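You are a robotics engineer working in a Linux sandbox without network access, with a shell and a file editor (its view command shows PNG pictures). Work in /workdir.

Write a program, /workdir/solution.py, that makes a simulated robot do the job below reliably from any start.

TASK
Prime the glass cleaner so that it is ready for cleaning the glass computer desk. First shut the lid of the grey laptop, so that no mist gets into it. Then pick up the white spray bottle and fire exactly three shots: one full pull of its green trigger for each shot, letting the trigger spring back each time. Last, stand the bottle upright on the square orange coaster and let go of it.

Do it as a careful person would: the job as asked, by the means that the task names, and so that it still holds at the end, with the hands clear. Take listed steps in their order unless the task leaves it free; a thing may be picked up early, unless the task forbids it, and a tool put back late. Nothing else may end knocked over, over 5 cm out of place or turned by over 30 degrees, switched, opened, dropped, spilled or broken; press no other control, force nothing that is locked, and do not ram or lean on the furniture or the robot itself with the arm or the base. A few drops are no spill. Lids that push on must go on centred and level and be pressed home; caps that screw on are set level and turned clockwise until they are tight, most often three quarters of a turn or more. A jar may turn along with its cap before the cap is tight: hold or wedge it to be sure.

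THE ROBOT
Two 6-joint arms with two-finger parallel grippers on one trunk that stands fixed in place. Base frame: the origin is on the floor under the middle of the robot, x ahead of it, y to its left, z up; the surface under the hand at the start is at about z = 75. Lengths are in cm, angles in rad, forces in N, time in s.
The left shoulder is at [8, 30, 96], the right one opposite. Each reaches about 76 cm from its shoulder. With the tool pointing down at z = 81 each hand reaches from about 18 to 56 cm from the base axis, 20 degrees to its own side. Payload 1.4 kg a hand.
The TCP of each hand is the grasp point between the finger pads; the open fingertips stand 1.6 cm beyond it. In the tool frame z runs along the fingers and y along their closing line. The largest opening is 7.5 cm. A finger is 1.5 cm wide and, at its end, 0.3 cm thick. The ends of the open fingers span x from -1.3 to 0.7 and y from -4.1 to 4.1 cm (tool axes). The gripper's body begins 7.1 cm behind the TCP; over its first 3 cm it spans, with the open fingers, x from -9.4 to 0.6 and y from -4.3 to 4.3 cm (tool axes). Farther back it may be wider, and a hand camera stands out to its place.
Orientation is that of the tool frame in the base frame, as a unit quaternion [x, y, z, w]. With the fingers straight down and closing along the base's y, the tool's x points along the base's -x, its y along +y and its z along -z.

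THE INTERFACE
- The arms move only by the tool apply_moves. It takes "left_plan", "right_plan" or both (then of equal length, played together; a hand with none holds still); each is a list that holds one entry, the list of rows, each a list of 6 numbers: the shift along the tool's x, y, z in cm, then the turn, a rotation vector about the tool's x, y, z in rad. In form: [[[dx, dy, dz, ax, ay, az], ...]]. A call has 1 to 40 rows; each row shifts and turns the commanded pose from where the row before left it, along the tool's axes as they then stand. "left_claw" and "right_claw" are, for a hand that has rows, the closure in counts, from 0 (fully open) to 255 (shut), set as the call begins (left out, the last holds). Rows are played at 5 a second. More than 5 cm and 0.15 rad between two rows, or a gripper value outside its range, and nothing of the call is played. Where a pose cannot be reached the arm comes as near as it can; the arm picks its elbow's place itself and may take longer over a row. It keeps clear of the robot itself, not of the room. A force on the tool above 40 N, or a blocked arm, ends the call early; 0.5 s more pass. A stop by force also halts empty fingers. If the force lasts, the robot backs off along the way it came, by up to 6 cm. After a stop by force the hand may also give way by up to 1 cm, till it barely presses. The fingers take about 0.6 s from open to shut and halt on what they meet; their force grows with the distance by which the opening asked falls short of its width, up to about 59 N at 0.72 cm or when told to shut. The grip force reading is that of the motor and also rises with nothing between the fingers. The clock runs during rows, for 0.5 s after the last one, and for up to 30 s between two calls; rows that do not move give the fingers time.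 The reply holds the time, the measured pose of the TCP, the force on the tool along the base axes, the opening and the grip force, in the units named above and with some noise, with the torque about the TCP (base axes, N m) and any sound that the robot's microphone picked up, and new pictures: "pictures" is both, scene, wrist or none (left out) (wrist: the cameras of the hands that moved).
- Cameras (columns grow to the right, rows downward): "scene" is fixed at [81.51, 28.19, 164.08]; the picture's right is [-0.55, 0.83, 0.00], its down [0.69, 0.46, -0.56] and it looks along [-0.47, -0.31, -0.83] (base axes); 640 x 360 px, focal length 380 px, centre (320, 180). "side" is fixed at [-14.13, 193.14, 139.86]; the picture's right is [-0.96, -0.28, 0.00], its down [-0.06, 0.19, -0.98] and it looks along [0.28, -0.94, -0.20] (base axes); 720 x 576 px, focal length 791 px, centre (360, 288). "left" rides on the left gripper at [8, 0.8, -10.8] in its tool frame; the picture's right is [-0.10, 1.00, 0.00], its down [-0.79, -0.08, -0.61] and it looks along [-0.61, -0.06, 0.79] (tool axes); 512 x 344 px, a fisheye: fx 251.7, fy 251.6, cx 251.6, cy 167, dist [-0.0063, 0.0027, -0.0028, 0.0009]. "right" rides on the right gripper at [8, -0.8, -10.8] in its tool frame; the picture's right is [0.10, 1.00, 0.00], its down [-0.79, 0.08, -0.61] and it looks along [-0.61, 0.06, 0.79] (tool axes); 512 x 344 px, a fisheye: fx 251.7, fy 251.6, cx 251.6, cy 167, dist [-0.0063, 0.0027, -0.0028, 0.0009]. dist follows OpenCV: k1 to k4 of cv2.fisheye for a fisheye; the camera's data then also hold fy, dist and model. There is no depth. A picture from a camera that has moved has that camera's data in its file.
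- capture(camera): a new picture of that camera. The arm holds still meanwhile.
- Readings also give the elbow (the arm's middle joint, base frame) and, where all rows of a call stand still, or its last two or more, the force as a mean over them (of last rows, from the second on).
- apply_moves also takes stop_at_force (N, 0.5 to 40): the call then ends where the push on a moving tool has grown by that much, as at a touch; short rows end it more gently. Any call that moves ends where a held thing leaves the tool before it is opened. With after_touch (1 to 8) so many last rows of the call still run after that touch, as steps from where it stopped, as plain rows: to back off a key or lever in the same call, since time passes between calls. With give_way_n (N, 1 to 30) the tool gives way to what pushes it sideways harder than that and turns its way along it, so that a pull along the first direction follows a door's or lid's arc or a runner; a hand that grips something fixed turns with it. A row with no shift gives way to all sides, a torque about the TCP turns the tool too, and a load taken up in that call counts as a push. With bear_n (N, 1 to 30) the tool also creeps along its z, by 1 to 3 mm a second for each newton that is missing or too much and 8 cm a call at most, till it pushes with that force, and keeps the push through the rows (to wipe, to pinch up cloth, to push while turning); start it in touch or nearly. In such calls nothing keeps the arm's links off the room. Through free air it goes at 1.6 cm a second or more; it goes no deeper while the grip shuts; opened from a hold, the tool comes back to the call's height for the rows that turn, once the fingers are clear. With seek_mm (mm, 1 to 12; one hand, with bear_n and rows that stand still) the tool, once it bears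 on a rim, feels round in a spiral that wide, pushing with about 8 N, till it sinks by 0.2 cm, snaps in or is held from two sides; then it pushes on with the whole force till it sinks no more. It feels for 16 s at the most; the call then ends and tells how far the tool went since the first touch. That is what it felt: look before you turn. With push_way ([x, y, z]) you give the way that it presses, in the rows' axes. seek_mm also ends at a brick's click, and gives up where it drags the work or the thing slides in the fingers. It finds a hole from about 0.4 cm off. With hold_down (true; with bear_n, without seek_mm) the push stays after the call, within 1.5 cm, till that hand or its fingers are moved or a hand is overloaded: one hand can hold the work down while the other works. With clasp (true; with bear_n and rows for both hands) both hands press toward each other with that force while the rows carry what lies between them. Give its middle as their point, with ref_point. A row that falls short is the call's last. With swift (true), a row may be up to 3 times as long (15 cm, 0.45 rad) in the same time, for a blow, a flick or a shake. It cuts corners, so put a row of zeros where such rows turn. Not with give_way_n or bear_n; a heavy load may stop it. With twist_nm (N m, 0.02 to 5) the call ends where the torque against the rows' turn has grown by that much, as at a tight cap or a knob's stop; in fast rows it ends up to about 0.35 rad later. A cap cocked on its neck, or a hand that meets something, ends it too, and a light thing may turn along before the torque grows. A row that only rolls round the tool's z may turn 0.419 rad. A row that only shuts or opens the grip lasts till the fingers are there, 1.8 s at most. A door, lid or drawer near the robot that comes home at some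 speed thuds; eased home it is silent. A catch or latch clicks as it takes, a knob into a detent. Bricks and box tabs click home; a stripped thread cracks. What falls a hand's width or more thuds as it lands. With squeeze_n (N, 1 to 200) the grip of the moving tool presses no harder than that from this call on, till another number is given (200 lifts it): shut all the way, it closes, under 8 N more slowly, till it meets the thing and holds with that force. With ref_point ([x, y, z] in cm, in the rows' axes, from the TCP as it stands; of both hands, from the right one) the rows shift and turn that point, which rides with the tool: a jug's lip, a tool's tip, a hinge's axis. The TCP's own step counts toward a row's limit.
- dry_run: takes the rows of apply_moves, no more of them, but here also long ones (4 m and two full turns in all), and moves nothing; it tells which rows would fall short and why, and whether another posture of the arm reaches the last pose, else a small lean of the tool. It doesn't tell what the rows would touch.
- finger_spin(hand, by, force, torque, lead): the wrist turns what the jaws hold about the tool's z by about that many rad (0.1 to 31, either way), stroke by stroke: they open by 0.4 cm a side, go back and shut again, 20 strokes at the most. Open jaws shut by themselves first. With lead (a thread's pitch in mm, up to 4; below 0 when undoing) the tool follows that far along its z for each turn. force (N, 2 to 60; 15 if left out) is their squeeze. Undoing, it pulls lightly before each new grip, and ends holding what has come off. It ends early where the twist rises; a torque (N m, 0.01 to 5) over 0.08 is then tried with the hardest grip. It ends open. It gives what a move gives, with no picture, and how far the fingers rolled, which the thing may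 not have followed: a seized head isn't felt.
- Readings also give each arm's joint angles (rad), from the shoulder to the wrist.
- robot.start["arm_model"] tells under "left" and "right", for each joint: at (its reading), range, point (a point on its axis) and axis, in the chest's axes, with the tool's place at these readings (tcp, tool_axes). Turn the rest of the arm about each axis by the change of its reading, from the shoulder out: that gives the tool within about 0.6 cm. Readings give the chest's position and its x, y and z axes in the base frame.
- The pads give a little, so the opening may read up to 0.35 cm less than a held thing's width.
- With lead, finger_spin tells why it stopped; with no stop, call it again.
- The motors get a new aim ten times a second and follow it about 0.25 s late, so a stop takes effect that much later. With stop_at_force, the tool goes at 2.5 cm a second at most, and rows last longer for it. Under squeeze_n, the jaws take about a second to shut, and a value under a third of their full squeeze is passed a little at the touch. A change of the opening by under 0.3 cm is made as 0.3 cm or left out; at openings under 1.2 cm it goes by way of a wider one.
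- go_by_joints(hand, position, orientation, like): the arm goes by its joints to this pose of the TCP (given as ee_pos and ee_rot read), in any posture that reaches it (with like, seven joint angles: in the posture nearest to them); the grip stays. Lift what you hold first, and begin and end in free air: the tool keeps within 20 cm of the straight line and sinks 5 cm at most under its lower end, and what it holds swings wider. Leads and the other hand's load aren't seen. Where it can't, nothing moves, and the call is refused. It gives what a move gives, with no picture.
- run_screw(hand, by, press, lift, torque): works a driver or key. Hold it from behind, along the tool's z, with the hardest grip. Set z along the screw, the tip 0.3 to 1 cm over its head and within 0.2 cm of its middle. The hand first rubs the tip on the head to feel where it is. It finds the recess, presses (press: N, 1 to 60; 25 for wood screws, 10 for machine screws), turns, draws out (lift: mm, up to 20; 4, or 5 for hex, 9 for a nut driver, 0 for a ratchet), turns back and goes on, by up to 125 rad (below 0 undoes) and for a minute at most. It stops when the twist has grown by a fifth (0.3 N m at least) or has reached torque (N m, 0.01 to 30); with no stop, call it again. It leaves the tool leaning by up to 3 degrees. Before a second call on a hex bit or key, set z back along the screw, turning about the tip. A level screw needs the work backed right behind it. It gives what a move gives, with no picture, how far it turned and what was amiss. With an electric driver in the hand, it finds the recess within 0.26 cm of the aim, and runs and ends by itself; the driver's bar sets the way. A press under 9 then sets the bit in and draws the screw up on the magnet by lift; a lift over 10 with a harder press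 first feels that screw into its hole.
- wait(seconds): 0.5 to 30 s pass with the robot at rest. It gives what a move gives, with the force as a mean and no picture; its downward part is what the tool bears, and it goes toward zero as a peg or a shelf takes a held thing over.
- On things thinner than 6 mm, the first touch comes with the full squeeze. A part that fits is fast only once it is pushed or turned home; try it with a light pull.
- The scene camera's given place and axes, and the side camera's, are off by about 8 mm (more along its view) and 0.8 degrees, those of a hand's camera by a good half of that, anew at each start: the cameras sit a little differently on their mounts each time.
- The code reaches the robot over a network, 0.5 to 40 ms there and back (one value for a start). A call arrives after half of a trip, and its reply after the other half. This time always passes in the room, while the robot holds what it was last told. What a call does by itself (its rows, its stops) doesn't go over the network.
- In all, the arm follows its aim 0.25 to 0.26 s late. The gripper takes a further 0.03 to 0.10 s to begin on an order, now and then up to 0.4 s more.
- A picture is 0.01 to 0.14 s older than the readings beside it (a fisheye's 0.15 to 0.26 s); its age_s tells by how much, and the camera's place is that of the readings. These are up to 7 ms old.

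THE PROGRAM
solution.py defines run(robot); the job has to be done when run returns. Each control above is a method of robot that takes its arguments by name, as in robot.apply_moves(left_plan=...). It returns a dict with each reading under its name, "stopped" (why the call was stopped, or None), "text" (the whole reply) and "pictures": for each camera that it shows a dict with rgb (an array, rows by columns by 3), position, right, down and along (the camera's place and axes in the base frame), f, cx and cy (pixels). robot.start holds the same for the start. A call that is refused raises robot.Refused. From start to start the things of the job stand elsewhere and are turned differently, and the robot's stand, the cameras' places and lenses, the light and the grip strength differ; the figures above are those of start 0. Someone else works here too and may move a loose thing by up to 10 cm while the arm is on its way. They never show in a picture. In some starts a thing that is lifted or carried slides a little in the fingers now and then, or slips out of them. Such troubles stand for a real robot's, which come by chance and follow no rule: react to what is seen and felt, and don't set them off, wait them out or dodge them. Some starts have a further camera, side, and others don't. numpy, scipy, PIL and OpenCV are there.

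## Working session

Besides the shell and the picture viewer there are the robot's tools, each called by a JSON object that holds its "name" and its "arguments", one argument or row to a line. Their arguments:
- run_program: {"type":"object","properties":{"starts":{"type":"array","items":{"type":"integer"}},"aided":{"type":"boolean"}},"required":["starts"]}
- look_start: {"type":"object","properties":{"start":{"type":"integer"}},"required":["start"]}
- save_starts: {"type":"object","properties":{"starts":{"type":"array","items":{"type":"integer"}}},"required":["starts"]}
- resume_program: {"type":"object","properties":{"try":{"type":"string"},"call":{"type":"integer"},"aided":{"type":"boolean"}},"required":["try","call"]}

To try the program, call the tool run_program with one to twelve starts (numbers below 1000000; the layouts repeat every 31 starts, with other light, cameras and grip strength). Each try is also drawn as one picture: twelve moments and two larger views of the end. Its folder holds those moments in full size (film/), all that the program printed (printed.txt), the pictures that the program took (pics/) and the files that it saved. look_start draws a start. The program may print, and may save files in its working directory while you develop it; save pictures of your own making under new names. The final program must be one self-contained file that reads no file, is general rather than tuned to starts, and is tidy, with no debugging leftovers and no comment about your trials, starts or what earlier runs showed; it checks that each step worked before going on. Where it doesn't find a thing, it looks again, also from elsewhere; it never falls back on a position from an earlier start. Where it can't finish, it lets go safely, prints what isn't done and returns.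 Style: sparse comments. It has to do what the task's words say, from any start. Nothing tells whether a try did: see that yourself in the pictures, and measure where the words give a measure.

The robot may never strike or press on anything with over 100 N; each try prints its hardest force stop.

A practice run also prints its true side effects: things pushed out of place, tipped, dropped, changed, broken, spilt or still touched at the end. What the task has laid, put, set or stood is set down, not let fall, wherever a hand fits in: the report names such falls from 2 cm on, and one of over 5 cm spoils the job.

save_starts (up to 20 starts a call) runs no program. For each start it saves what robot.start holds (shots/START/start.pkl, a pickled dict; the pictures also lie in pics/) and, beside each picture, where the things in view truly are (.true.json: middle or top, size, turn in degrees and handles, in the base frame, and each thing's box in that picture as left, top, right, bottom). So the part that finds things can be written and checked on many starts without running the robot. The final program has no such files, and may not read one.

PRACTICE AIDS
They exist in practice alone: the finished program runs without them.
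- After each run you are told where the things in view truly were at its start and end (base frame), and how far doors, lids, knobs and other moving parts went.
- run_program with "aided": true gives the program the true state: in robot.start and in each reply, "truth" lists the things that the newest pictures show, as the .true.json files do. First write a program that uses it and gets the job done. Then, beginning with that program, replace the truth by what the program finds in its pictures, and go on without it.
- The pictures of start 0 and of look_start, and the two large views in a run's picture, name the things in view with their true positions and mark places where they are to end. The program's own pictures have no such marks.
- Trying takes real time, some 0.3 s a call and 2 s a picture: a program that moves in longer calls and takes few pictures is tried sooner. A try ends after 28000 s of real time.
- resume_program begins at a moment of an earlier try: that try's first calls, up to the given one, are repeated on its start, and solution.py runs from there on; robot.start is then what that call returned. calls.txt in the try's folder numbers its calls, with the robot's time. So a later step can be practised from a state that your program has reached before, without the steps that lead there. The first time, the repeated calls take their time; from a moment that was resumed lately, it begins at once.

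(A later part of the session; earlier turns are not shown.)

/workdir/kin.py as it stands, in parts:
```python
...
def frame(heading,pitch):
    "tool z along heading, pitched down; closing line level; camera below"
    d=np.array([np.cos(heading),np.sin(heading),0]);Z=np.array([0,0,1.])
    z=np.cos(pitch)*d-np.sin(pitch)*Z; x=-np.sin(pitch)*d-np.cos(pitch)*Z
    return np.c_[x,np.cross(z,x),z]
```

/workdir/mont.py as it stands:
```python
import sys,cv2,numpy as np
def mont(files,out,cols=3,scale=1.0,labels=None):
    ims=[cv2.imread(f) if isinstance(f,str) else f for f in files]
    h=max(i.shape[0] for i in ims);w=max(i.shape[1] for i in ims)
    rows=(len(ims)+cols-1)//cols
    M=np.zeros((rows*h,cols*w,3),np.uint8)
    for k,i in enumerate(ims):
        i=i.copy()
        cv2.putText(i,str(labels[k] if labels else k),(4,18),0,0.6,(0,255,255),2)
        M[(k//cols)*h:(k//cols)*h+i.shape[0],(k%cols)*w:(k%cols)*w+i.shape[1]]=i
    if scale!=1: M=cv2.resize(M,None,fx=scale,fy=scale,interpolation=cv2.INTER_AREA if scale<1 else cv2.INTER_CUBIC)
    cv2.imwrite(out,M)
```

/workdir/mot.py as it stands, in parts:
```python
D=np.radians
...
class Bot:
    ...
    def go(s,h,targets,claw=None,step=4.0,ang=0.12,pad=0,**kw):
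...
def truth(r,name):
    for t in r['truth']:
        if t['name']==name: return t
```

{"name": "run_program", "arguments": {
  "starts": [3],
  "aided": true
}}

```text
start 3: the program ran to its end; ended at 26 s after 23 calls; force stops 0; side effects: none; picture: runs/003_start3/film.png
truly, at the start (base frame, cm): laptop lid middle [69.7, 14.7, 90.0], turned to 60.0 degrees (shut 0.0, open 115.0); spray bottle middle [42.7, -16.4, 88.5], turned -162.0 degrees; spray bottle trigger middle [46.2, -15.3, 97.5], turned to -0.0 degrees (shut 0.0, open 20.0); band coaster middle [41.4, 8.9, 75.2], turned -49.0 degrees; keyboard middle [34.0, 24.5, 66.9], turned -89.0 degrees; keyboard tray middle [36.8, 18.0, 65.2], slid to 21.0 (shut 0.0, open 24.0); desk sign middle [58.5, 51.0, 78.1], turned -94.0 degrees; laptop middle [64.0, 14.7, 78.9], turned -90.0 degrees; laptop stand middle [63.0, 14.5, 76.5], turned -90.0 degrees; monitor middle [63.0, -51.0, 96.2], turned -137.0 degrees; computer mouse middle [32.5, -5.5, 67.5], turned -70.0 degrees; note block middle [66.0, -11.0, 77.0], turned -93.0 degrees; mobile phone middle [69.0, -13.0, 79.4], turned -75.0 degrees; monitor power button middle [43.5, -66.8, 84.6], slid to -0.0 (shut 0.0, open 0.2); computer middle [76.5, 47.5, 88.1], turned 0.0 degrees; headphones middle [76.5, 48.0, 104.4], turned -20.0 degrees
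truly, at the end (base frame, cm): laptop lid middle [64.0, 14.7, 80.3], turned to -0.0 degrees (shut 0.0, open 115.0); spray bottle middle [42.7, -16.4, 88.5], turned -162.0 degrees; spray bottle trigger middle [46.2, -15.3, 97.5], turned to -0.0 degrees (shut 0.0, open 20.0); band coaster middle [41.4, 8.9, 75.2], turned -49.0 degrees
truly, parts that move: laptop lid turns from 0 (shut) to 115 (open) degrees: 60 at the start, -0 to 60 on the way, -0 at the end; spray bottle trigger turns from 0 (shut) to 20 (open) degrees: -0 at the start, -0 to -0 on the way, -0 at the end; keyboard tray slides from 0 (shut) to 240 (open) mm: 210 at the start, 210 to 210 on the way, 210 at the end; monitor power button slides from 0 (shut) to 2 (open) mm: -0 at the start, -0 to -0 on the way, -0 at the end; computer disc tray slides from 0 (shut) to 135 (open) mm: 0 at the start, 0 to 0 on the way, 0 at the end; computer power button slides from 0 (shut) to 2 (open) mm: -0 at the start, -0 to -0 on the way, -0 at the end
ap 0.0 38.7 None
left t 6.5 cmd [65.47 22.7  97.73] err [ 0.29 -0.25  2.14] [-0.3 -2.9 -0.2] F [-7.8, 0.7, 1.2] gap 0.0 39.2 None
55 58.7 []
left t 7.7 cmd [62.57 22.7  95.76] err [ 1.   -0.07  1.19] [-0.4 -3.  -0. ] F [6.7, -0.3, 2.0] gap 0.0 39.0 None
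45 49.1 []
left t 8.8 cmd [60.06 22.7  93.31] err [0.85 0.03 0.56] [-0.1 -2.   0.2] F [7.4, -1.1, 0.6] gap 0.0 39.3 None
35 39.7 []
left t 9.9 cmd [58.02 22.7  90.46] err [1.34 0.06 1.29] [-0.2 -3.6  0.2] F [3.5, -0.4, 1.5] gap 0.0 38.9 None
25 31.5 []
left t 11.2 cmd [56.5  22.7  87.31] err [1.26 0.11 1.78] [-0.2 -3.7  0.3] F [-3.5, 1.6, 2.2] gap 0.0 38.8 None
15 21.7 []
left t 12.1 cmd [55.77 22.7  84.96] err [0.8  0.11 1.16] [ 0.  -2.2  0.3] F [-1.9, -1.1, 1.7] gap 0.0 39.3 None
8 11.6 []
left t 12.9 cmd [55.49 22.7  83.59] err [0.92 0.01 1.25] [ 0.1 -2.4  0. ] F [-7.4, 1.5, 0.9] gap 0.0 39.1 None
4 7.5 []
left t 13.7 cmd [55.3 22.7 82.2] err [0.88 0.19 1.03] [ 0.2 -2.3  0.2] F [-2.2, 0.4, 3.3] gap 0.0 39.4 None
0 2.6 []
left t 14.4 cmd [55.22 22.7  81.15] err [0.94 0.14 1.25] [ 0.4 -2.5  0.2] F [-0.1, -1.2, 1.1] gap 0.0 38.9 None
-3 -0.0 []
clock: 14.4
left_ee_pos: [56.16, 22.84, 82.4]
left_ee_rot: [-0.001, 0.964, 0.004, 0.267]
left_ft_force: [-0.1, -1.2, 1.1]
left_moment: [0.04, -0.07, 0.03]
left_finger_gap: 0.0
left_grip_force: 38.9
left_joint angles: [0.159, 0.716, 0.0, 1.532, 0.36, 1.66, 0.136]
left_elbow: [25.1, 26.89, 115.9]
right_ee_pos: [39.43, -30.31, 88.46]
right_ee_rot: [0.001, 1.0, -0.003, -0.005]
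right_ft_force: [-0.9, 0.4, -0.7]
right_moment: [-0.01, 0.01, 0.02]
right_finger_gap: 7.5
right_grip_force: 0.0
right_joint angles: [-0.005, 0.468, 0.0, 1.63, 1.054, 1.576, -0.005]
right_elbow: [19.91, -30.11, 119.61]
left joints allow a turn about the tool's z of: [2.269, -1.92]
chest position: [0.01, -0.01, 96.01]
chest axes: [[1.0, 0.0, 0.0], [0.0, 1.0, 0.0], [0.0, 0.0, 1.0]]
heard: thud
left t 15.9 cmd [45.  22.7 95. ] err [ 0.6   0.13 -0.25] [-0.1 -0.   0.1] F [6.4, -0.7, 0.2] gap 7.5 0.1 None
right t 20.1 cmd [ 42.  -5. 115.] err [ 0.22 -0.34  0.78] [ 0.3 -0.1 -0.6] F [0.8, -0.6, 1.8] gap 7.5 0.1 None
left t 22.2 cmd [ 35.  12. 115.] err [ 0.41  0.13 -0.5 ] [0.2 0.8 0.6] F [1.2, 0.4, -1.8] gap 7.5 0.1 None
left t 23.5 cmd [ 33.  -2. 116.] err [-0.04  0.15  0.06] [-0.5 -0.1 -0.1] F [-2.8, 6.2, -7.4] gap 7.5 0.0 None
right t 25.5 cmd [ 42.  -5. 115.] err [ 0.2  -0.3   0.42] [ 0.2  0.1 -0.4] F [-0.6, -0.5, 1.0] gap 0.0 39.9 None
dict_keys(['stopped', 'text', 'taken', 'truth', 'pictures']) taken
```

```bash
cd /workdir; head -12 runs/003_start3/printed.txt; ls runs/003_start3 runs/003_start3/*/ | head -100 | tr '\n' ' '; cat runs/003_start3/calls.txt | head -30
```

```text
<class 'list'>
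left t 1.9 cmd [ 40.  30. 104.] err [-0.06  0.06 -0.11] [ 0.2  0.7 -0.2] F [5.6, -1.2, 4.8] gap 0.0 39.4 None
left t 3.0 cmd [ 45.3  22.7 108. ] err [-0.09  0.25 -0.16] [0.2 0.6 0.1] F [3.2, 2.2, 2.2] gap 0.0 38.6 None
left t 4.9 cmd [ 65.3  22.7 104. ] err [-0.19  0.16  0.72] [-0.2 -0.3  0.3] F [-0.5, -0.8, 0.1] gap 0.0 38.7 None
left t 6.5 cmd [65.47 22.7  97.73] err [ 0.29 -0.25  2.14] [-0.3 -2.9 -0.2] F [-7.8, 0.7, 1.2] gap 0.0 39.2 None
55 58.7 []
left t 7.7 cmd [62.57 22.7  95.76] err [ 1.   -0.07  1.19] [-0.4 -3.  -0. ] F [6.7, -0.3, 2.0] gap 0.0 39.0 None
45 49.1 []
left t 8.8 cmd [60.06 22.7  93.31] err [0.85 0.03 0.56] [-0.1 -2.   0.2] F [7.4, -1.1, 0.6] gap 0.0 39.3 None
35 39.7 []
left t 9.9 cmd [58.02 22.7  90.46] err [1.34 0.06 1.29] [-0.2 -3.6  0.2] F [3.5, -0.4, 1.5] gap 0.0 38.9 None
25 31.5 []
runs/003_start3: calls.txt film film.png pics printed.txt solution.py  runs/003_start3/film/: 00_0s.png 01_3s.png 02_7s.png 03_8s.png 04_9s.png 05_11s.png 06_12s.png 07_14s.png 08_14s.png 09_16s.png 10_24s.png 11_26s.png  runs/003_start3/pics/: 000_left.json 000_left.png 000_right.json 000_right.png 000_scene.json 000_scene.png 000_side.json 000_side.png 002_left.json 002_left.png 002_scene.json 002_scene.png 003_left.json 003_left.png 003_scene.json 003_scene.png 004_scene.json 004_scene.png 005_scene.json 005_scene.png 006_scene.json 006_scene.png 007_scene.json 007_scene.png 008_scene.json 008_scene.png 009_scene.json 009_scene.png 010_scene.json 010_scene.png 011_scene.json 011_scene.png 012_scene.json 012_scene.png 013_left.json 013_left.png 013_scene.json 013_scene.png 018_left.json 018_left.png 019_right.json 019_right.png 020_scene.json 020_scene.png 021_side.json 021_side.png 023_left.json 023_left.png 024_right.json 024_right.png 1 1.9 s apply_moves
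2 3.0 s apply_moves
3 4.9 s apply_moves
4 6.5 s apply_moves
5 7.7 s apply_moves
6 8.8 s apply_moves
7 9.9 s apply_moves
8 11.2 s apply_moves
9 12.1 s apply_moves
10 12.9 s apply_moves
11 13.7 s apply_moves
12 14.4 s apply_moves
13 15.9 s apply_moves
14 20.1 s apply_moves
15 22.2 s apply_moves
16 23.5 s apply_moves
17 23.5 s capture
18 23.5 s capture
19 23.5 s capture
20 23.6 s capture
21 25.5 s apply_moves
22 25.5 s capture
23 25.5 s capture
```

View /workdir/runs/003_start3/film.png

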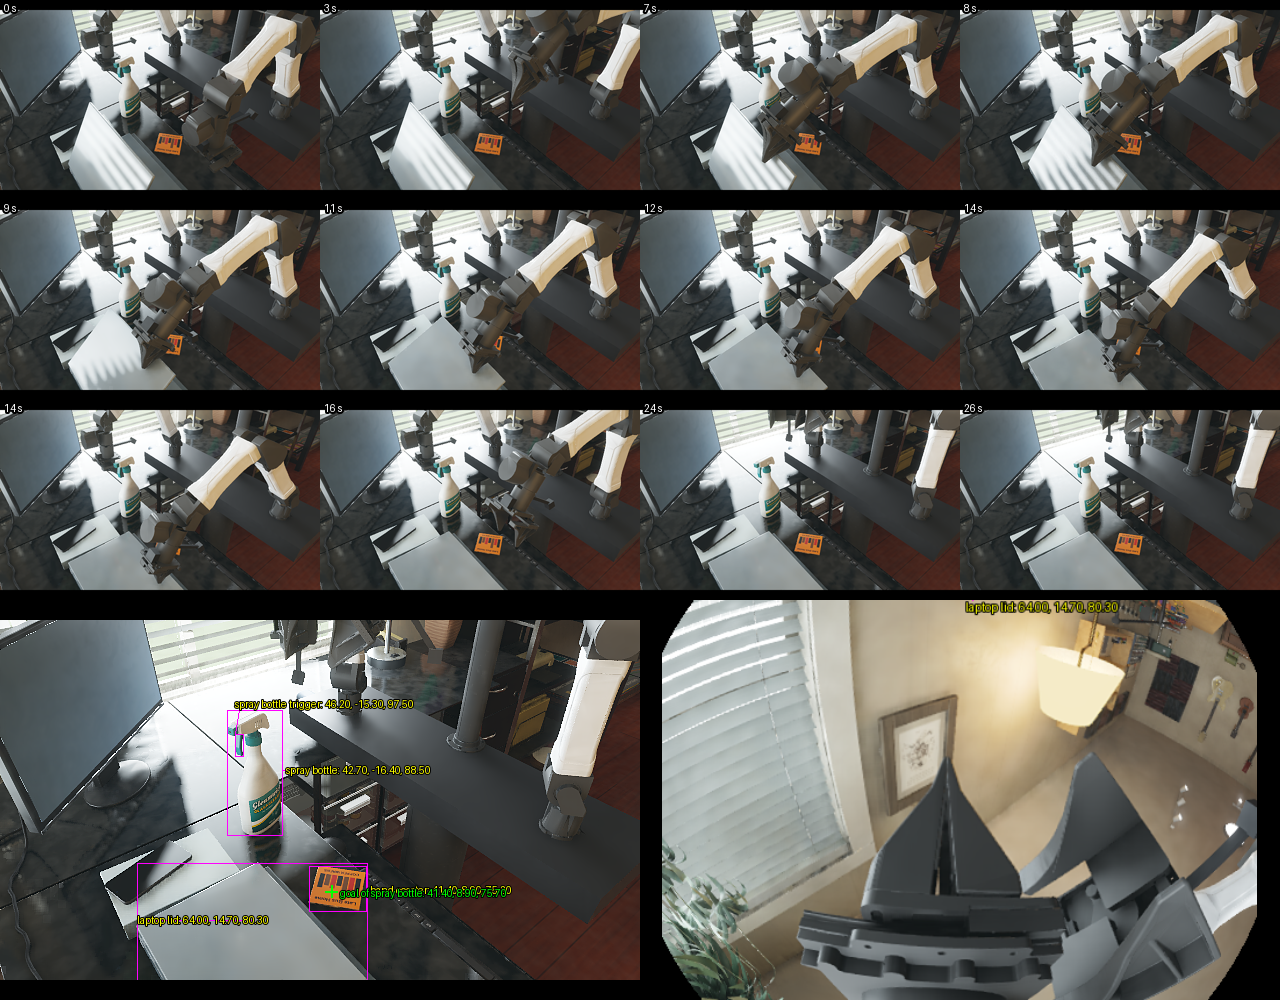

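```bash
cd /workdir; python3 -c "
from mont import *
p='runs/003_start3/pics/'
mont([p+'018_left.png',p+'023_left.png',p+'019_right.png',p+'003_left.png'],'v/a.png',2,1.7)
"
```

```text
(no output)
```

View /workdir/v/a.png

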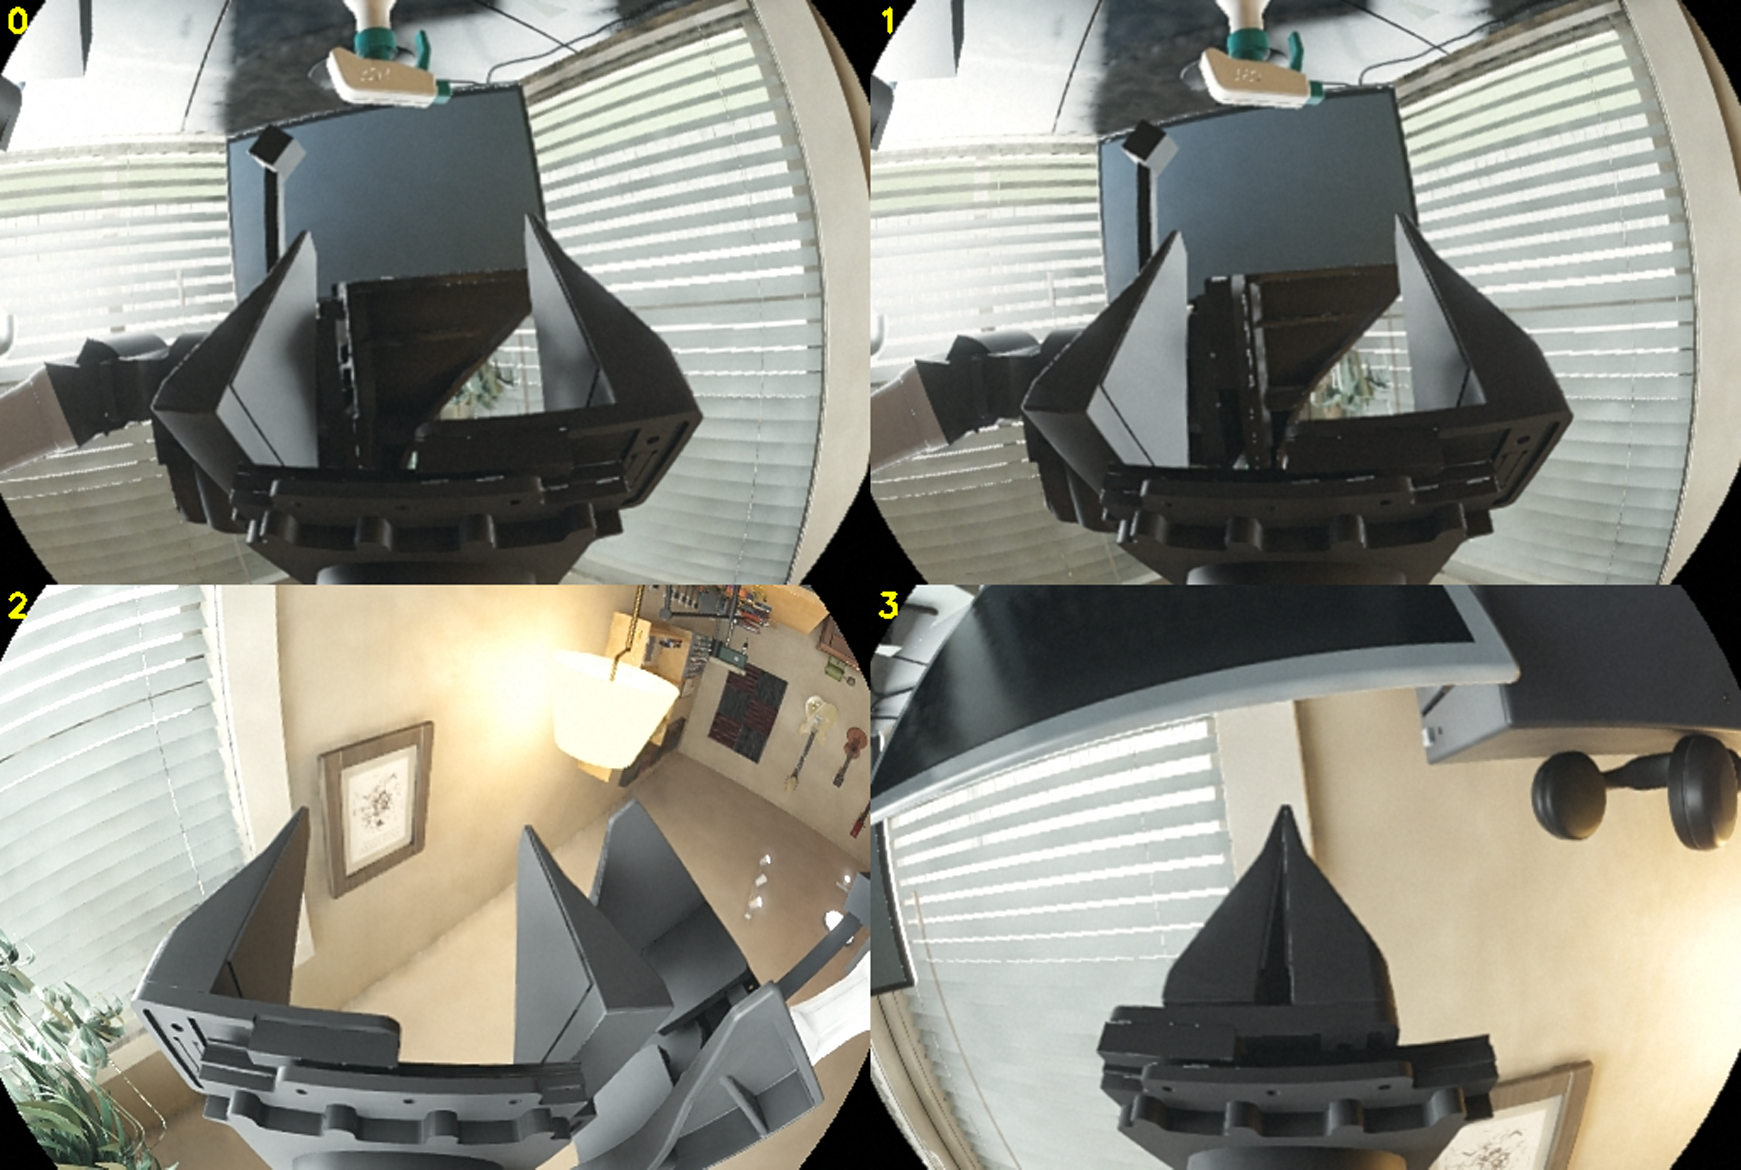

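```bash
cd /workdir; cat > e2.py <<'E'
def run(robot):
    b=Bot(robot)
    t=truth(robot.start,'spray bottle'); psi=D(t['yaw']+180)
    u=np.array([np.cos(psi),np.sin(psi),0]); v=np.array([-u[1],u[0],0]); Z=np.array([0,0,1.])
    o=np.array(t['centre'])*[1,1,0]+75*Z-0.55*u
    b.go('left',[([38,25,106],frame(D(-30),D(55)))])
    h=psi-np.pi/2
    b.go('left',[(o+14*v+33*Z,frame(h,D(38)))],pictures='wrist',pad=3)
    b.go('left',[(o+5*v+30*Z,frame(h,D(38)))],pictures='wrist',pad=3)
    b.go('left',[(o+9*v+20*Z,frame(h,D(38)))],pictures='wrist',pad=3)
    b.go('left',[(o+9*v+20.5*Z+1.6*u,frame(h,D(0)))],pictures='wrist',pad=3)
    b.go('left',[(o+4*v+20.5*Z+1.6*u,frame(h,D(0)))],pictures='wrist',pad=3)
    b.go('left',[(o+14*v+26*Z+1.6*u,frame(h,D(30)))],pad=3)
    b.go('right',[([34,-30,106],frame(0,D(55))),(o-9*u+34*Z,frame(psi,D(40)))],pictures='wrist',pad=3)
    b.go('right',[(o-5*u+30*Z,frame(psi,D(40)))],pictures='wrist',pad=3)
    robot.capture(camera='left')
    b.go('right',[(o-0*u+25.5*Z,frame(psi,D(40)))],pictures='wrist',pad=3,step=1.5)
    robot.capture(camera='left')
    b.go('right',[b.cmd['right']],claw=255,pad=6,pictures='both')
    robot.capture(camera='left')
    b.go('right',[(o-0*u+29*Z,frame(psi,D(40)))],pictures='both',pad=3,step=1.0)
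    robot.capture(camera='left')
    print(truth(b.r,'spray bottle'))
    b.go('left',[(o+9*v+23*Z+1.6*u,frame(h,D(0)))],pictures='wrist',pad=3)
    b.go('left',[(o+4*v+23*Z+1.6*u,frame(h,D(0)))],pictures='wrist',pad=3)
E
cat kin.py mot.py e2.py > solution.py
```

```text
(no output)
```

{"name": "run_program", "arguments": {
  "starts": [3],
  "aided": true
}}

```text
start 3: the program ran to its end; ended at 29 s after 18 calls; force stops 0; side effects: glass spray is still touched; picture: runs/004_start3/film.png
truly, at the start (base frame, cm): laptop lid middle [69.7, 14.7, 90.0], turned to 60.0 degrees (shut 0.0, open 115.0); spray bottle middle [42.7, -16.4, 88.5], turned -162.0 degrees; spray bottle trigger middle [46.2, -15.3, 97.5], turned to -0.0 degrees (shut 0.0, open 20.0); band coaster middle [41.4, 8.9, 75.2], turned -49.0 degrees; keyboard middle [34.0, 24.5, 66.9], turned -89.0 degrees; keyboard tray middle [36.8, 18.0, 65.2], slid to 21.0 (shut 0.0, open 24.0); desk sign middle [58.5, 51.0, 78.1], turned -94.0 degrees; laptop middle [64.0, 14.7, 78.9], turned -90.0 degrees; laptop stand middle [63.0, 14.5, 76.5], turned -90.0 degrees; monitor middle [63.0, -51.0, 96.2], turned -137.0 degrees; computer mouse middle [32.5, -5.5, 67.5], turned -70.0 degrees; note block middle [66.0, -11.0, 77.0], turned -93.0 degrees; mobile phone middle [69.0, -13.0, 79.4], turned -75.0 degrees; monitor power button middle [43.5, -66.8, 84.6], slid to -0.0 (shut 0.0, open 0.2); computer middle [76.5, 47.5, 88.1], turned 0.0 degrees; headphones middle [76.5, 48.0, 104.4], turned -20.0 degrees
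truly, at the end (base frame, cm): laptop lid middle [69.7, 14.7, 90.0], turned to 60.0 degrees (shut 0.0, open 115.0); spray bottle middle [40.5, -17.0, 88.7], turned -164.0 degrees; spray bottle trigger middle [44.6, -15.9, 97.5], turned to -0.0 degrees (shut 0.0, open 20.0); band coaster middle [41.4, 8.9, 75.2], turned -49.0 degrees; note block middle [66.0, -11.0, 77.0], turned -93.0 degrees; mobile phone middle [69.0, -13.0, 79.4], turned -75.0 degrees; computer mouse middle [32.5, -5.5, 67.5], turned -70.0 degrees; laptop middle [64.0, 14.7, 78.9], turned -90.0 degrees; laptop stand middle [63.0, 14.5, 76.5], turned -90.0 degrees; monitor middle [63.0, -51.0, 96.2], turned -137.0 degrees; keyboard tray middle [36.8, 18.0, 65.2], slid to 21.0 (shut 0.0, open 24.0)
truly, parts that move: laptop lid turns from 0 (shut) to 115 (open) degrees: 60 at the start, 60 to 60 on the way, 60 at the end; spray bottle trigger turns from 0 (shut) to 20 (open) degrees: -0 at the start, -0 to -0 on the way, -0 at the end; keyboard tray slides from 0 (shut) to 240 (open) mm: 210 at the start, 210 to 210 on the way, 210 at the end; monitor power button slides from 0 (shut) to 2 (open) mm: -0 at the start, -0 to -0 on the way, -0 at the end
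left t 1.9 cmd [ 38.  25. 106.] err [-0.13  0.13 -0.33] [0.2 0.7 0.7] F [-3.1, 0.5, -3.2] gap 7.5 0.1 None
left t 4.7 cmd [ 37.85  -3.26 108.  ] err [-0.07  0.38 -0.2 ] [0.1 0.5 0.7] F [-1.9, 4.2, -2.5] gap 7.5 0.1 None
left t 6.4 cmd [ 40.63 -11.81 105.  ] err [-0.22  0.51  0.17] [-0.1 -0.1 -0.3] F [-4.3, 4.9, -2.3] gap 7.5 0.0 None
left t 8.1 cmd [39.4  -8.01 95.  ] err [-0.25 -0.37 -0.6 ] [0.5 0.6 0.2] F [4.4, -4.6, -0.2] gap 7.5 0.2 None
left t 10.4 cmd [40.92 -7.52 95.5 ] err [ 0.13 -0.18  0.64] [-0.5 -0.8  0.2] F [-0.6, -0.8, 1.9] gap 7.5 0.0 None
left t 12.0 cmd [ 42.46 -12.27  95.5 ] err [0.05 0.28 0.43] [-0.5 -0.7 -0.1] F [-2.9, 2.9, 2.1] gap 7.5 0.0 None
left t 14.1 cmd [ 39.37  -2.76 101.  ] err [-0.2  -0.26 -0.7 ] [ 0.   1.  -0.2] F [0.3, -0.4, -2.9] gap 7.5 0.0 None
right t 17.2 cmd [ 33.62 -19.35 109.  ] err [ 0.09 -0.09  0.03] [0.2 0.6 0.2] F [1.9, -0.9, 2.1] gap 7.5 0.1 None
right t 18.7 cmd [ 37.42 -18.12 105.  ] err [0.05 0.09 0.53] [ 0.2 -0.3  0.1] F [-1.3, 1.3, 1.4] gap 7.5 0.0 None
right t 20.9 cmd [ 42.18 -16.57 100.5 ] err [-0.03 -0.03  0.35] [ 0.  -0.2  0. ] F [0.0, 1.1, 2.2] gap 7.5 0.1 None
right t 23.2 cmd [ 42.18 -16.57 100.5 ] err [ 0.1  -0.3   0.27] [-0.2 -0.4 -0.3] F [-0.9, 0.0, 1.0] gap 2.42 52.4 None
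right t 25.2 cmd [ 42.18 -16.57 104.  ] err [-1.28 -0.86 -2.81] [-2.3  4.7 -0.2] F [-3.4, -1.3, -8.6] gap 2.38 51.8 None
{'name': 'spray bottle', 'centre': [40.5, -17.0, 88.7], 'size': [11.1, 5.8, 27.0], 'yaw': -164.0, 'tilt': 4, 'foot_top_z': [74.8, 102.5]}
left t 27.3 cmd [40.92 -7.52 98.  ] err [0.36 0.1  0.52] [-0.1 -0.6  0.4] F [-0.1, 0.2, 1.4] gap 7.5 0.0 None
left t 28.8 cmd [ 42.46 -12.27  98.  ] err [-0.    0.44  0.32] [-0.2 -0.6 -0.1] F [-3.1, 3.1, 1.4] gap 7.5 0.2 None
```

```bash
cd /workdir; ls runs/004_start3/pics/*.png | xargs -n1 basename | tr '\n' ' '; python3 -c "
from mont import *
import glob,os
f=[x for x in sorted(glob.glob('runs/004_start3/pics/*.png')) if '000_' not in x and 'scene' not in x]
mont(f[:16],'v/a.png',4,0.95,[os.path.basename(x)[:-4] for x in f])
"
```

```text
000_left.png 000_right.png 000_scene.png 000_side.png 002_left.png 003_left.png 005_left.png 006_left.png 007_left.png 010_right.png 012_right.png 013_left.png 014_right.png 015_left.png 016_right.png 016_scene.png 017_left.png 018_right.png 018_scene.png 019_left.png 020_left.png 021_left.png 
```

View /workdir/v/a.png

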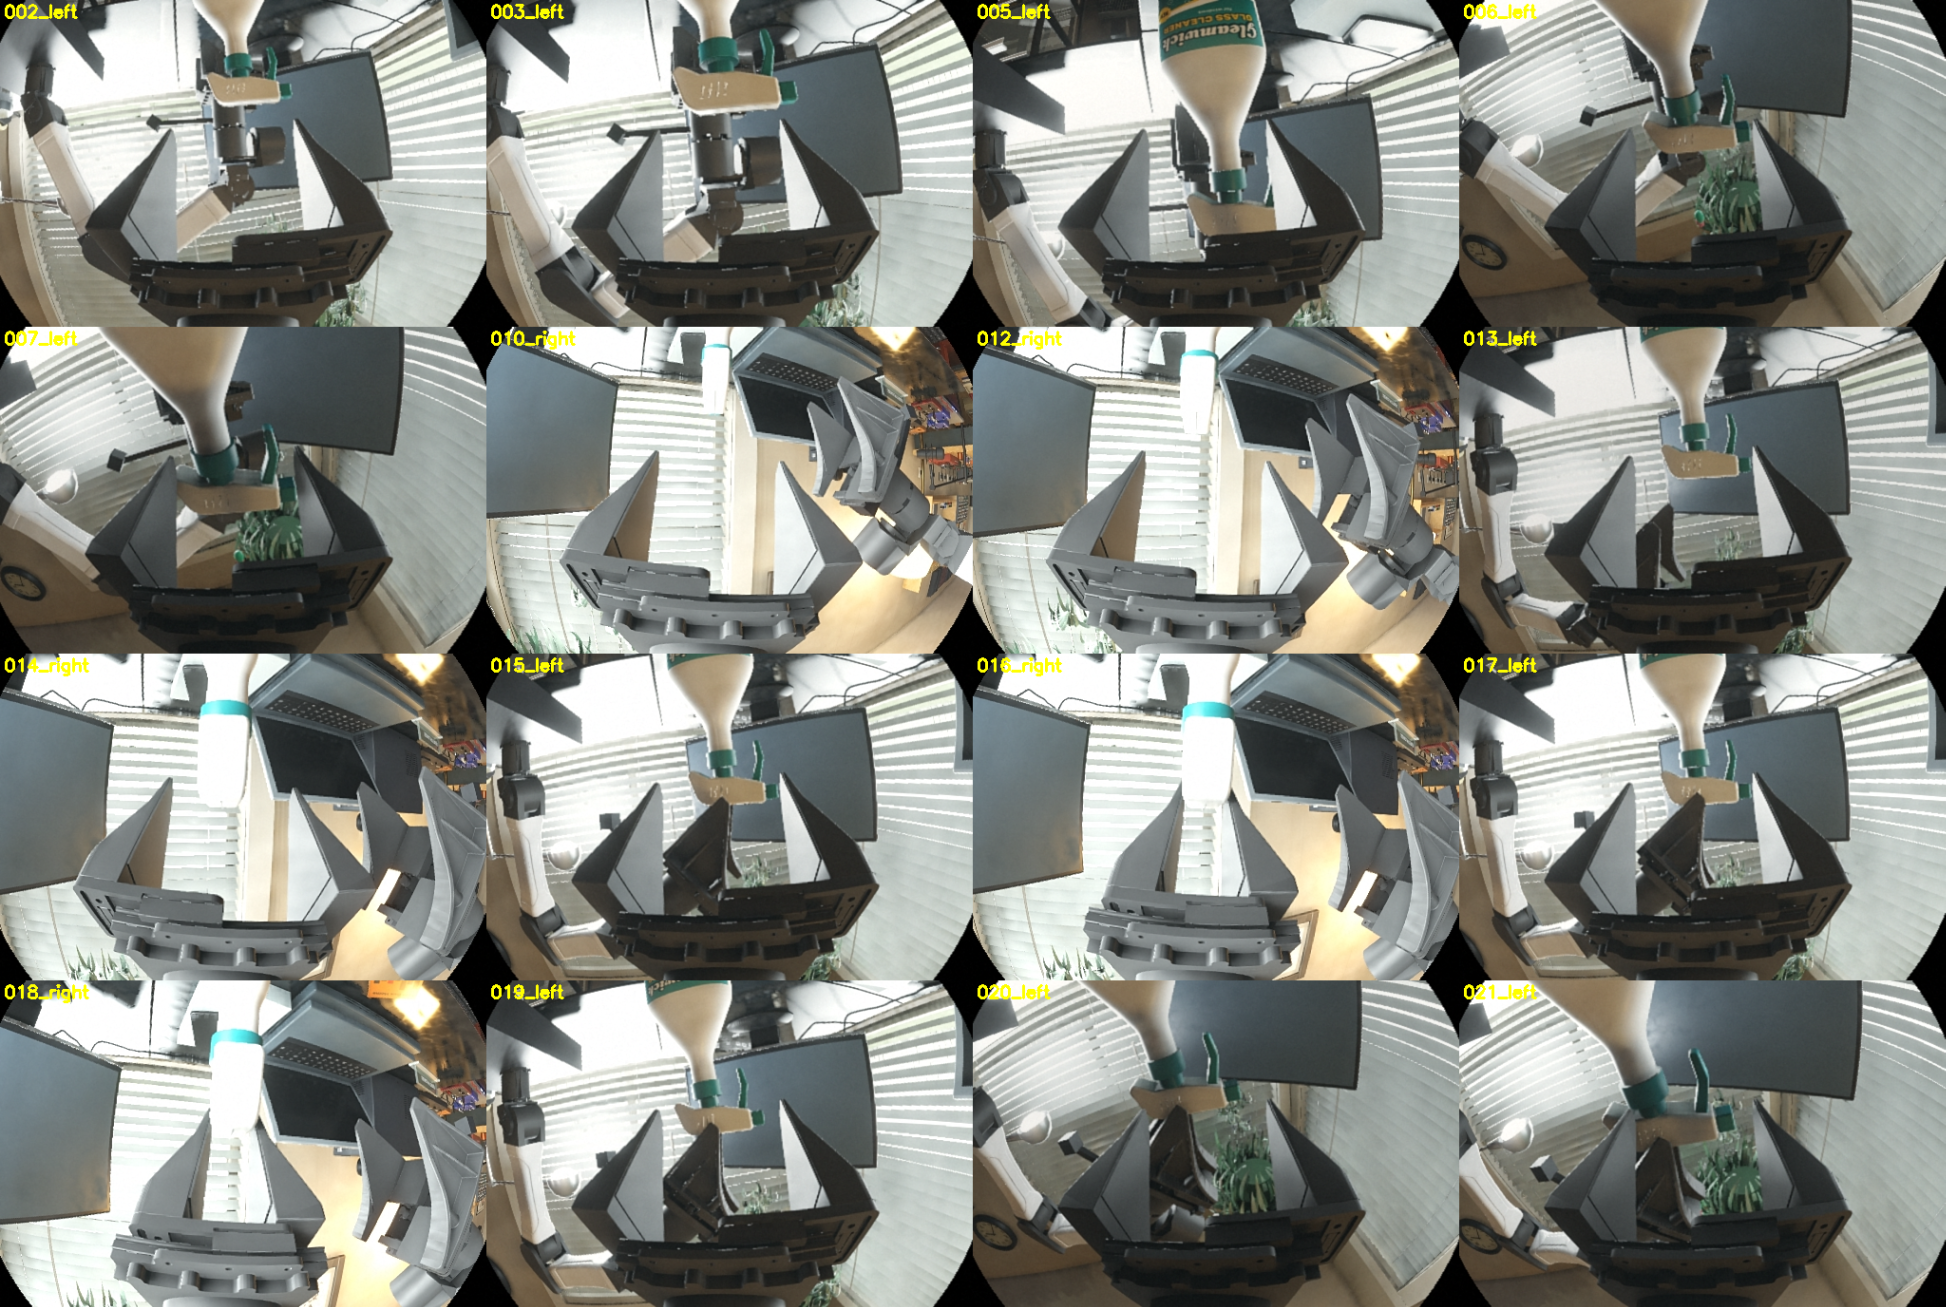

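```bash
cd /workdir; cat > cam.py <<'E'
class Camera:
    """One picture with its lens; points are in the base frame."""

    def __init__(self, pic):
        self.rgb = np.asarray(pic["rgb"])
        self.h, self.w = self.rgb.shape[:2]
        self.p = np.array(pic["position"], float)
        u, _, vt = np.linalg.svd(np.array([pic["right"], pic["down"], pic["along"]], float).T)
        self.R = u @ vt
        self.f = np.array([pic["f"], pic.get("fy", pic["f"])], float)
        self.c = np.array([pic["cx"], pic["cy"]], float) - 0.5
        self.dist = np.array(pic["dist"], float) if pic.get("model") == "fisheye" else None

    def bend(self, t):
        k = self.dist
        return t * (1 + t * t * (k[0] + t * t * (k[1] + t * t * (k[2] + t * t * k[3]))))

    def project(self, pts):
        q = (np.asarray(pts, float) - self.p) @ self.R
        if self.dist is None:
            return q[..., :2] / np.maximum(q[..., 2:], 1e-3) * self.f + self.c
        r = np.maximum(np.hypot(q[..., 0], q[..., 1]), 1e-9)
        t = np.minimum(np.arctan2(r, q[..., 2]), 1.7)
        return q[..., :2] * (self.bend(t) / r)[..., None] * self.f + self.c

    def rays(self, px):
        m = (np.asarray(px, float) - self.c) / self.f
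        if self.dist is None:
            q = np.concatenate([m, np.ones_like(m[..., :1])], -1)
        else:
            d = np.maximum(np.linalg.norm(m, axis=-1, keepdims=True), 1e-9)
            t = d
            for _ in range(4):
                t = t + d - self.bend(t)
            q = np.concatenate([m / d * np.sin(t), np.cos(t)], -1)
        return q / np.linalg.norm(q, axis=-1, keepdims=True) @ self.R.T
E
cat > util.py <<'E'
import numpy as np,cv2,json,pickle,glob,os
from mont import mont
def loadpic(path):
    path=path[:-4] if path.endswith('.png') else path
    d=json.load(open(path+'.json')); d['rgb']=cv2.imread(path+'.png')[:,:,::-1].copy(); return d
def things(s):
    T={}
    for f in glob.glob(f'shots/{s}/pics/*.true.json'):
        for t in json.load(open(f))['things']: T[t['name']]=t
    return T
def start(s): return pickle.load(open(f'shots/{s}/start.pkl','rb'))
def true_bottle(t):
    psi=np.radians(t['yaw']+180); u=np.array([np.cos(psi),np.sin(psi),0]); v=np.array([-u[1],u[0],0])
    return np.array(t['centre'])-[0,0,13.5]-0.55*u, np.c_[u,v,[0,0,1]]
E
python3 - <<'E'
from util import *
exec(open('cam.py').read())
def rect(pic,o,R,v0,zr,S=40):
    c=Camera(pic)
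    U,Z=np.meshgrid(np.arange(-7,8,1/S),np.arange(zr[1],zr[0],-1/S))
    P=o+np.stack([U,0*U+v0,Z],-1)@R.T
    px=c.project(P).astype(np.float32)
    im=cv2.remap(c.rgb[:,:,::-1],px[...,0],px[...,1],cv2.INTER_CUBIC)
    for u in range(-7,8):
        for z in range(zr[0],zr[1]+1):
            cv2.circle(im,(int((u+7)*S),int((zr[1]-z)*S)),1 if (u%5 or z%5) else 3,(0,0,255),-1)
    return im
ims=[]
for s in (13,24,14):
    o,R=true_bottle(things(s)['spray bottle'])
    ims.append(rect(start(s)['pictures']['side'],o,R,0,(-2,30),36))
mont(ims,'v/a.png',3)
o,R=true_bottle(things(3)['spray bottle'])
mont([rect(loadpic('runs/004_start3/pics/%s_left'%n),o,R,0,(15,30),60) for n in('003','013')],'v/b.png',2)
E
```

```text
(no output)
```

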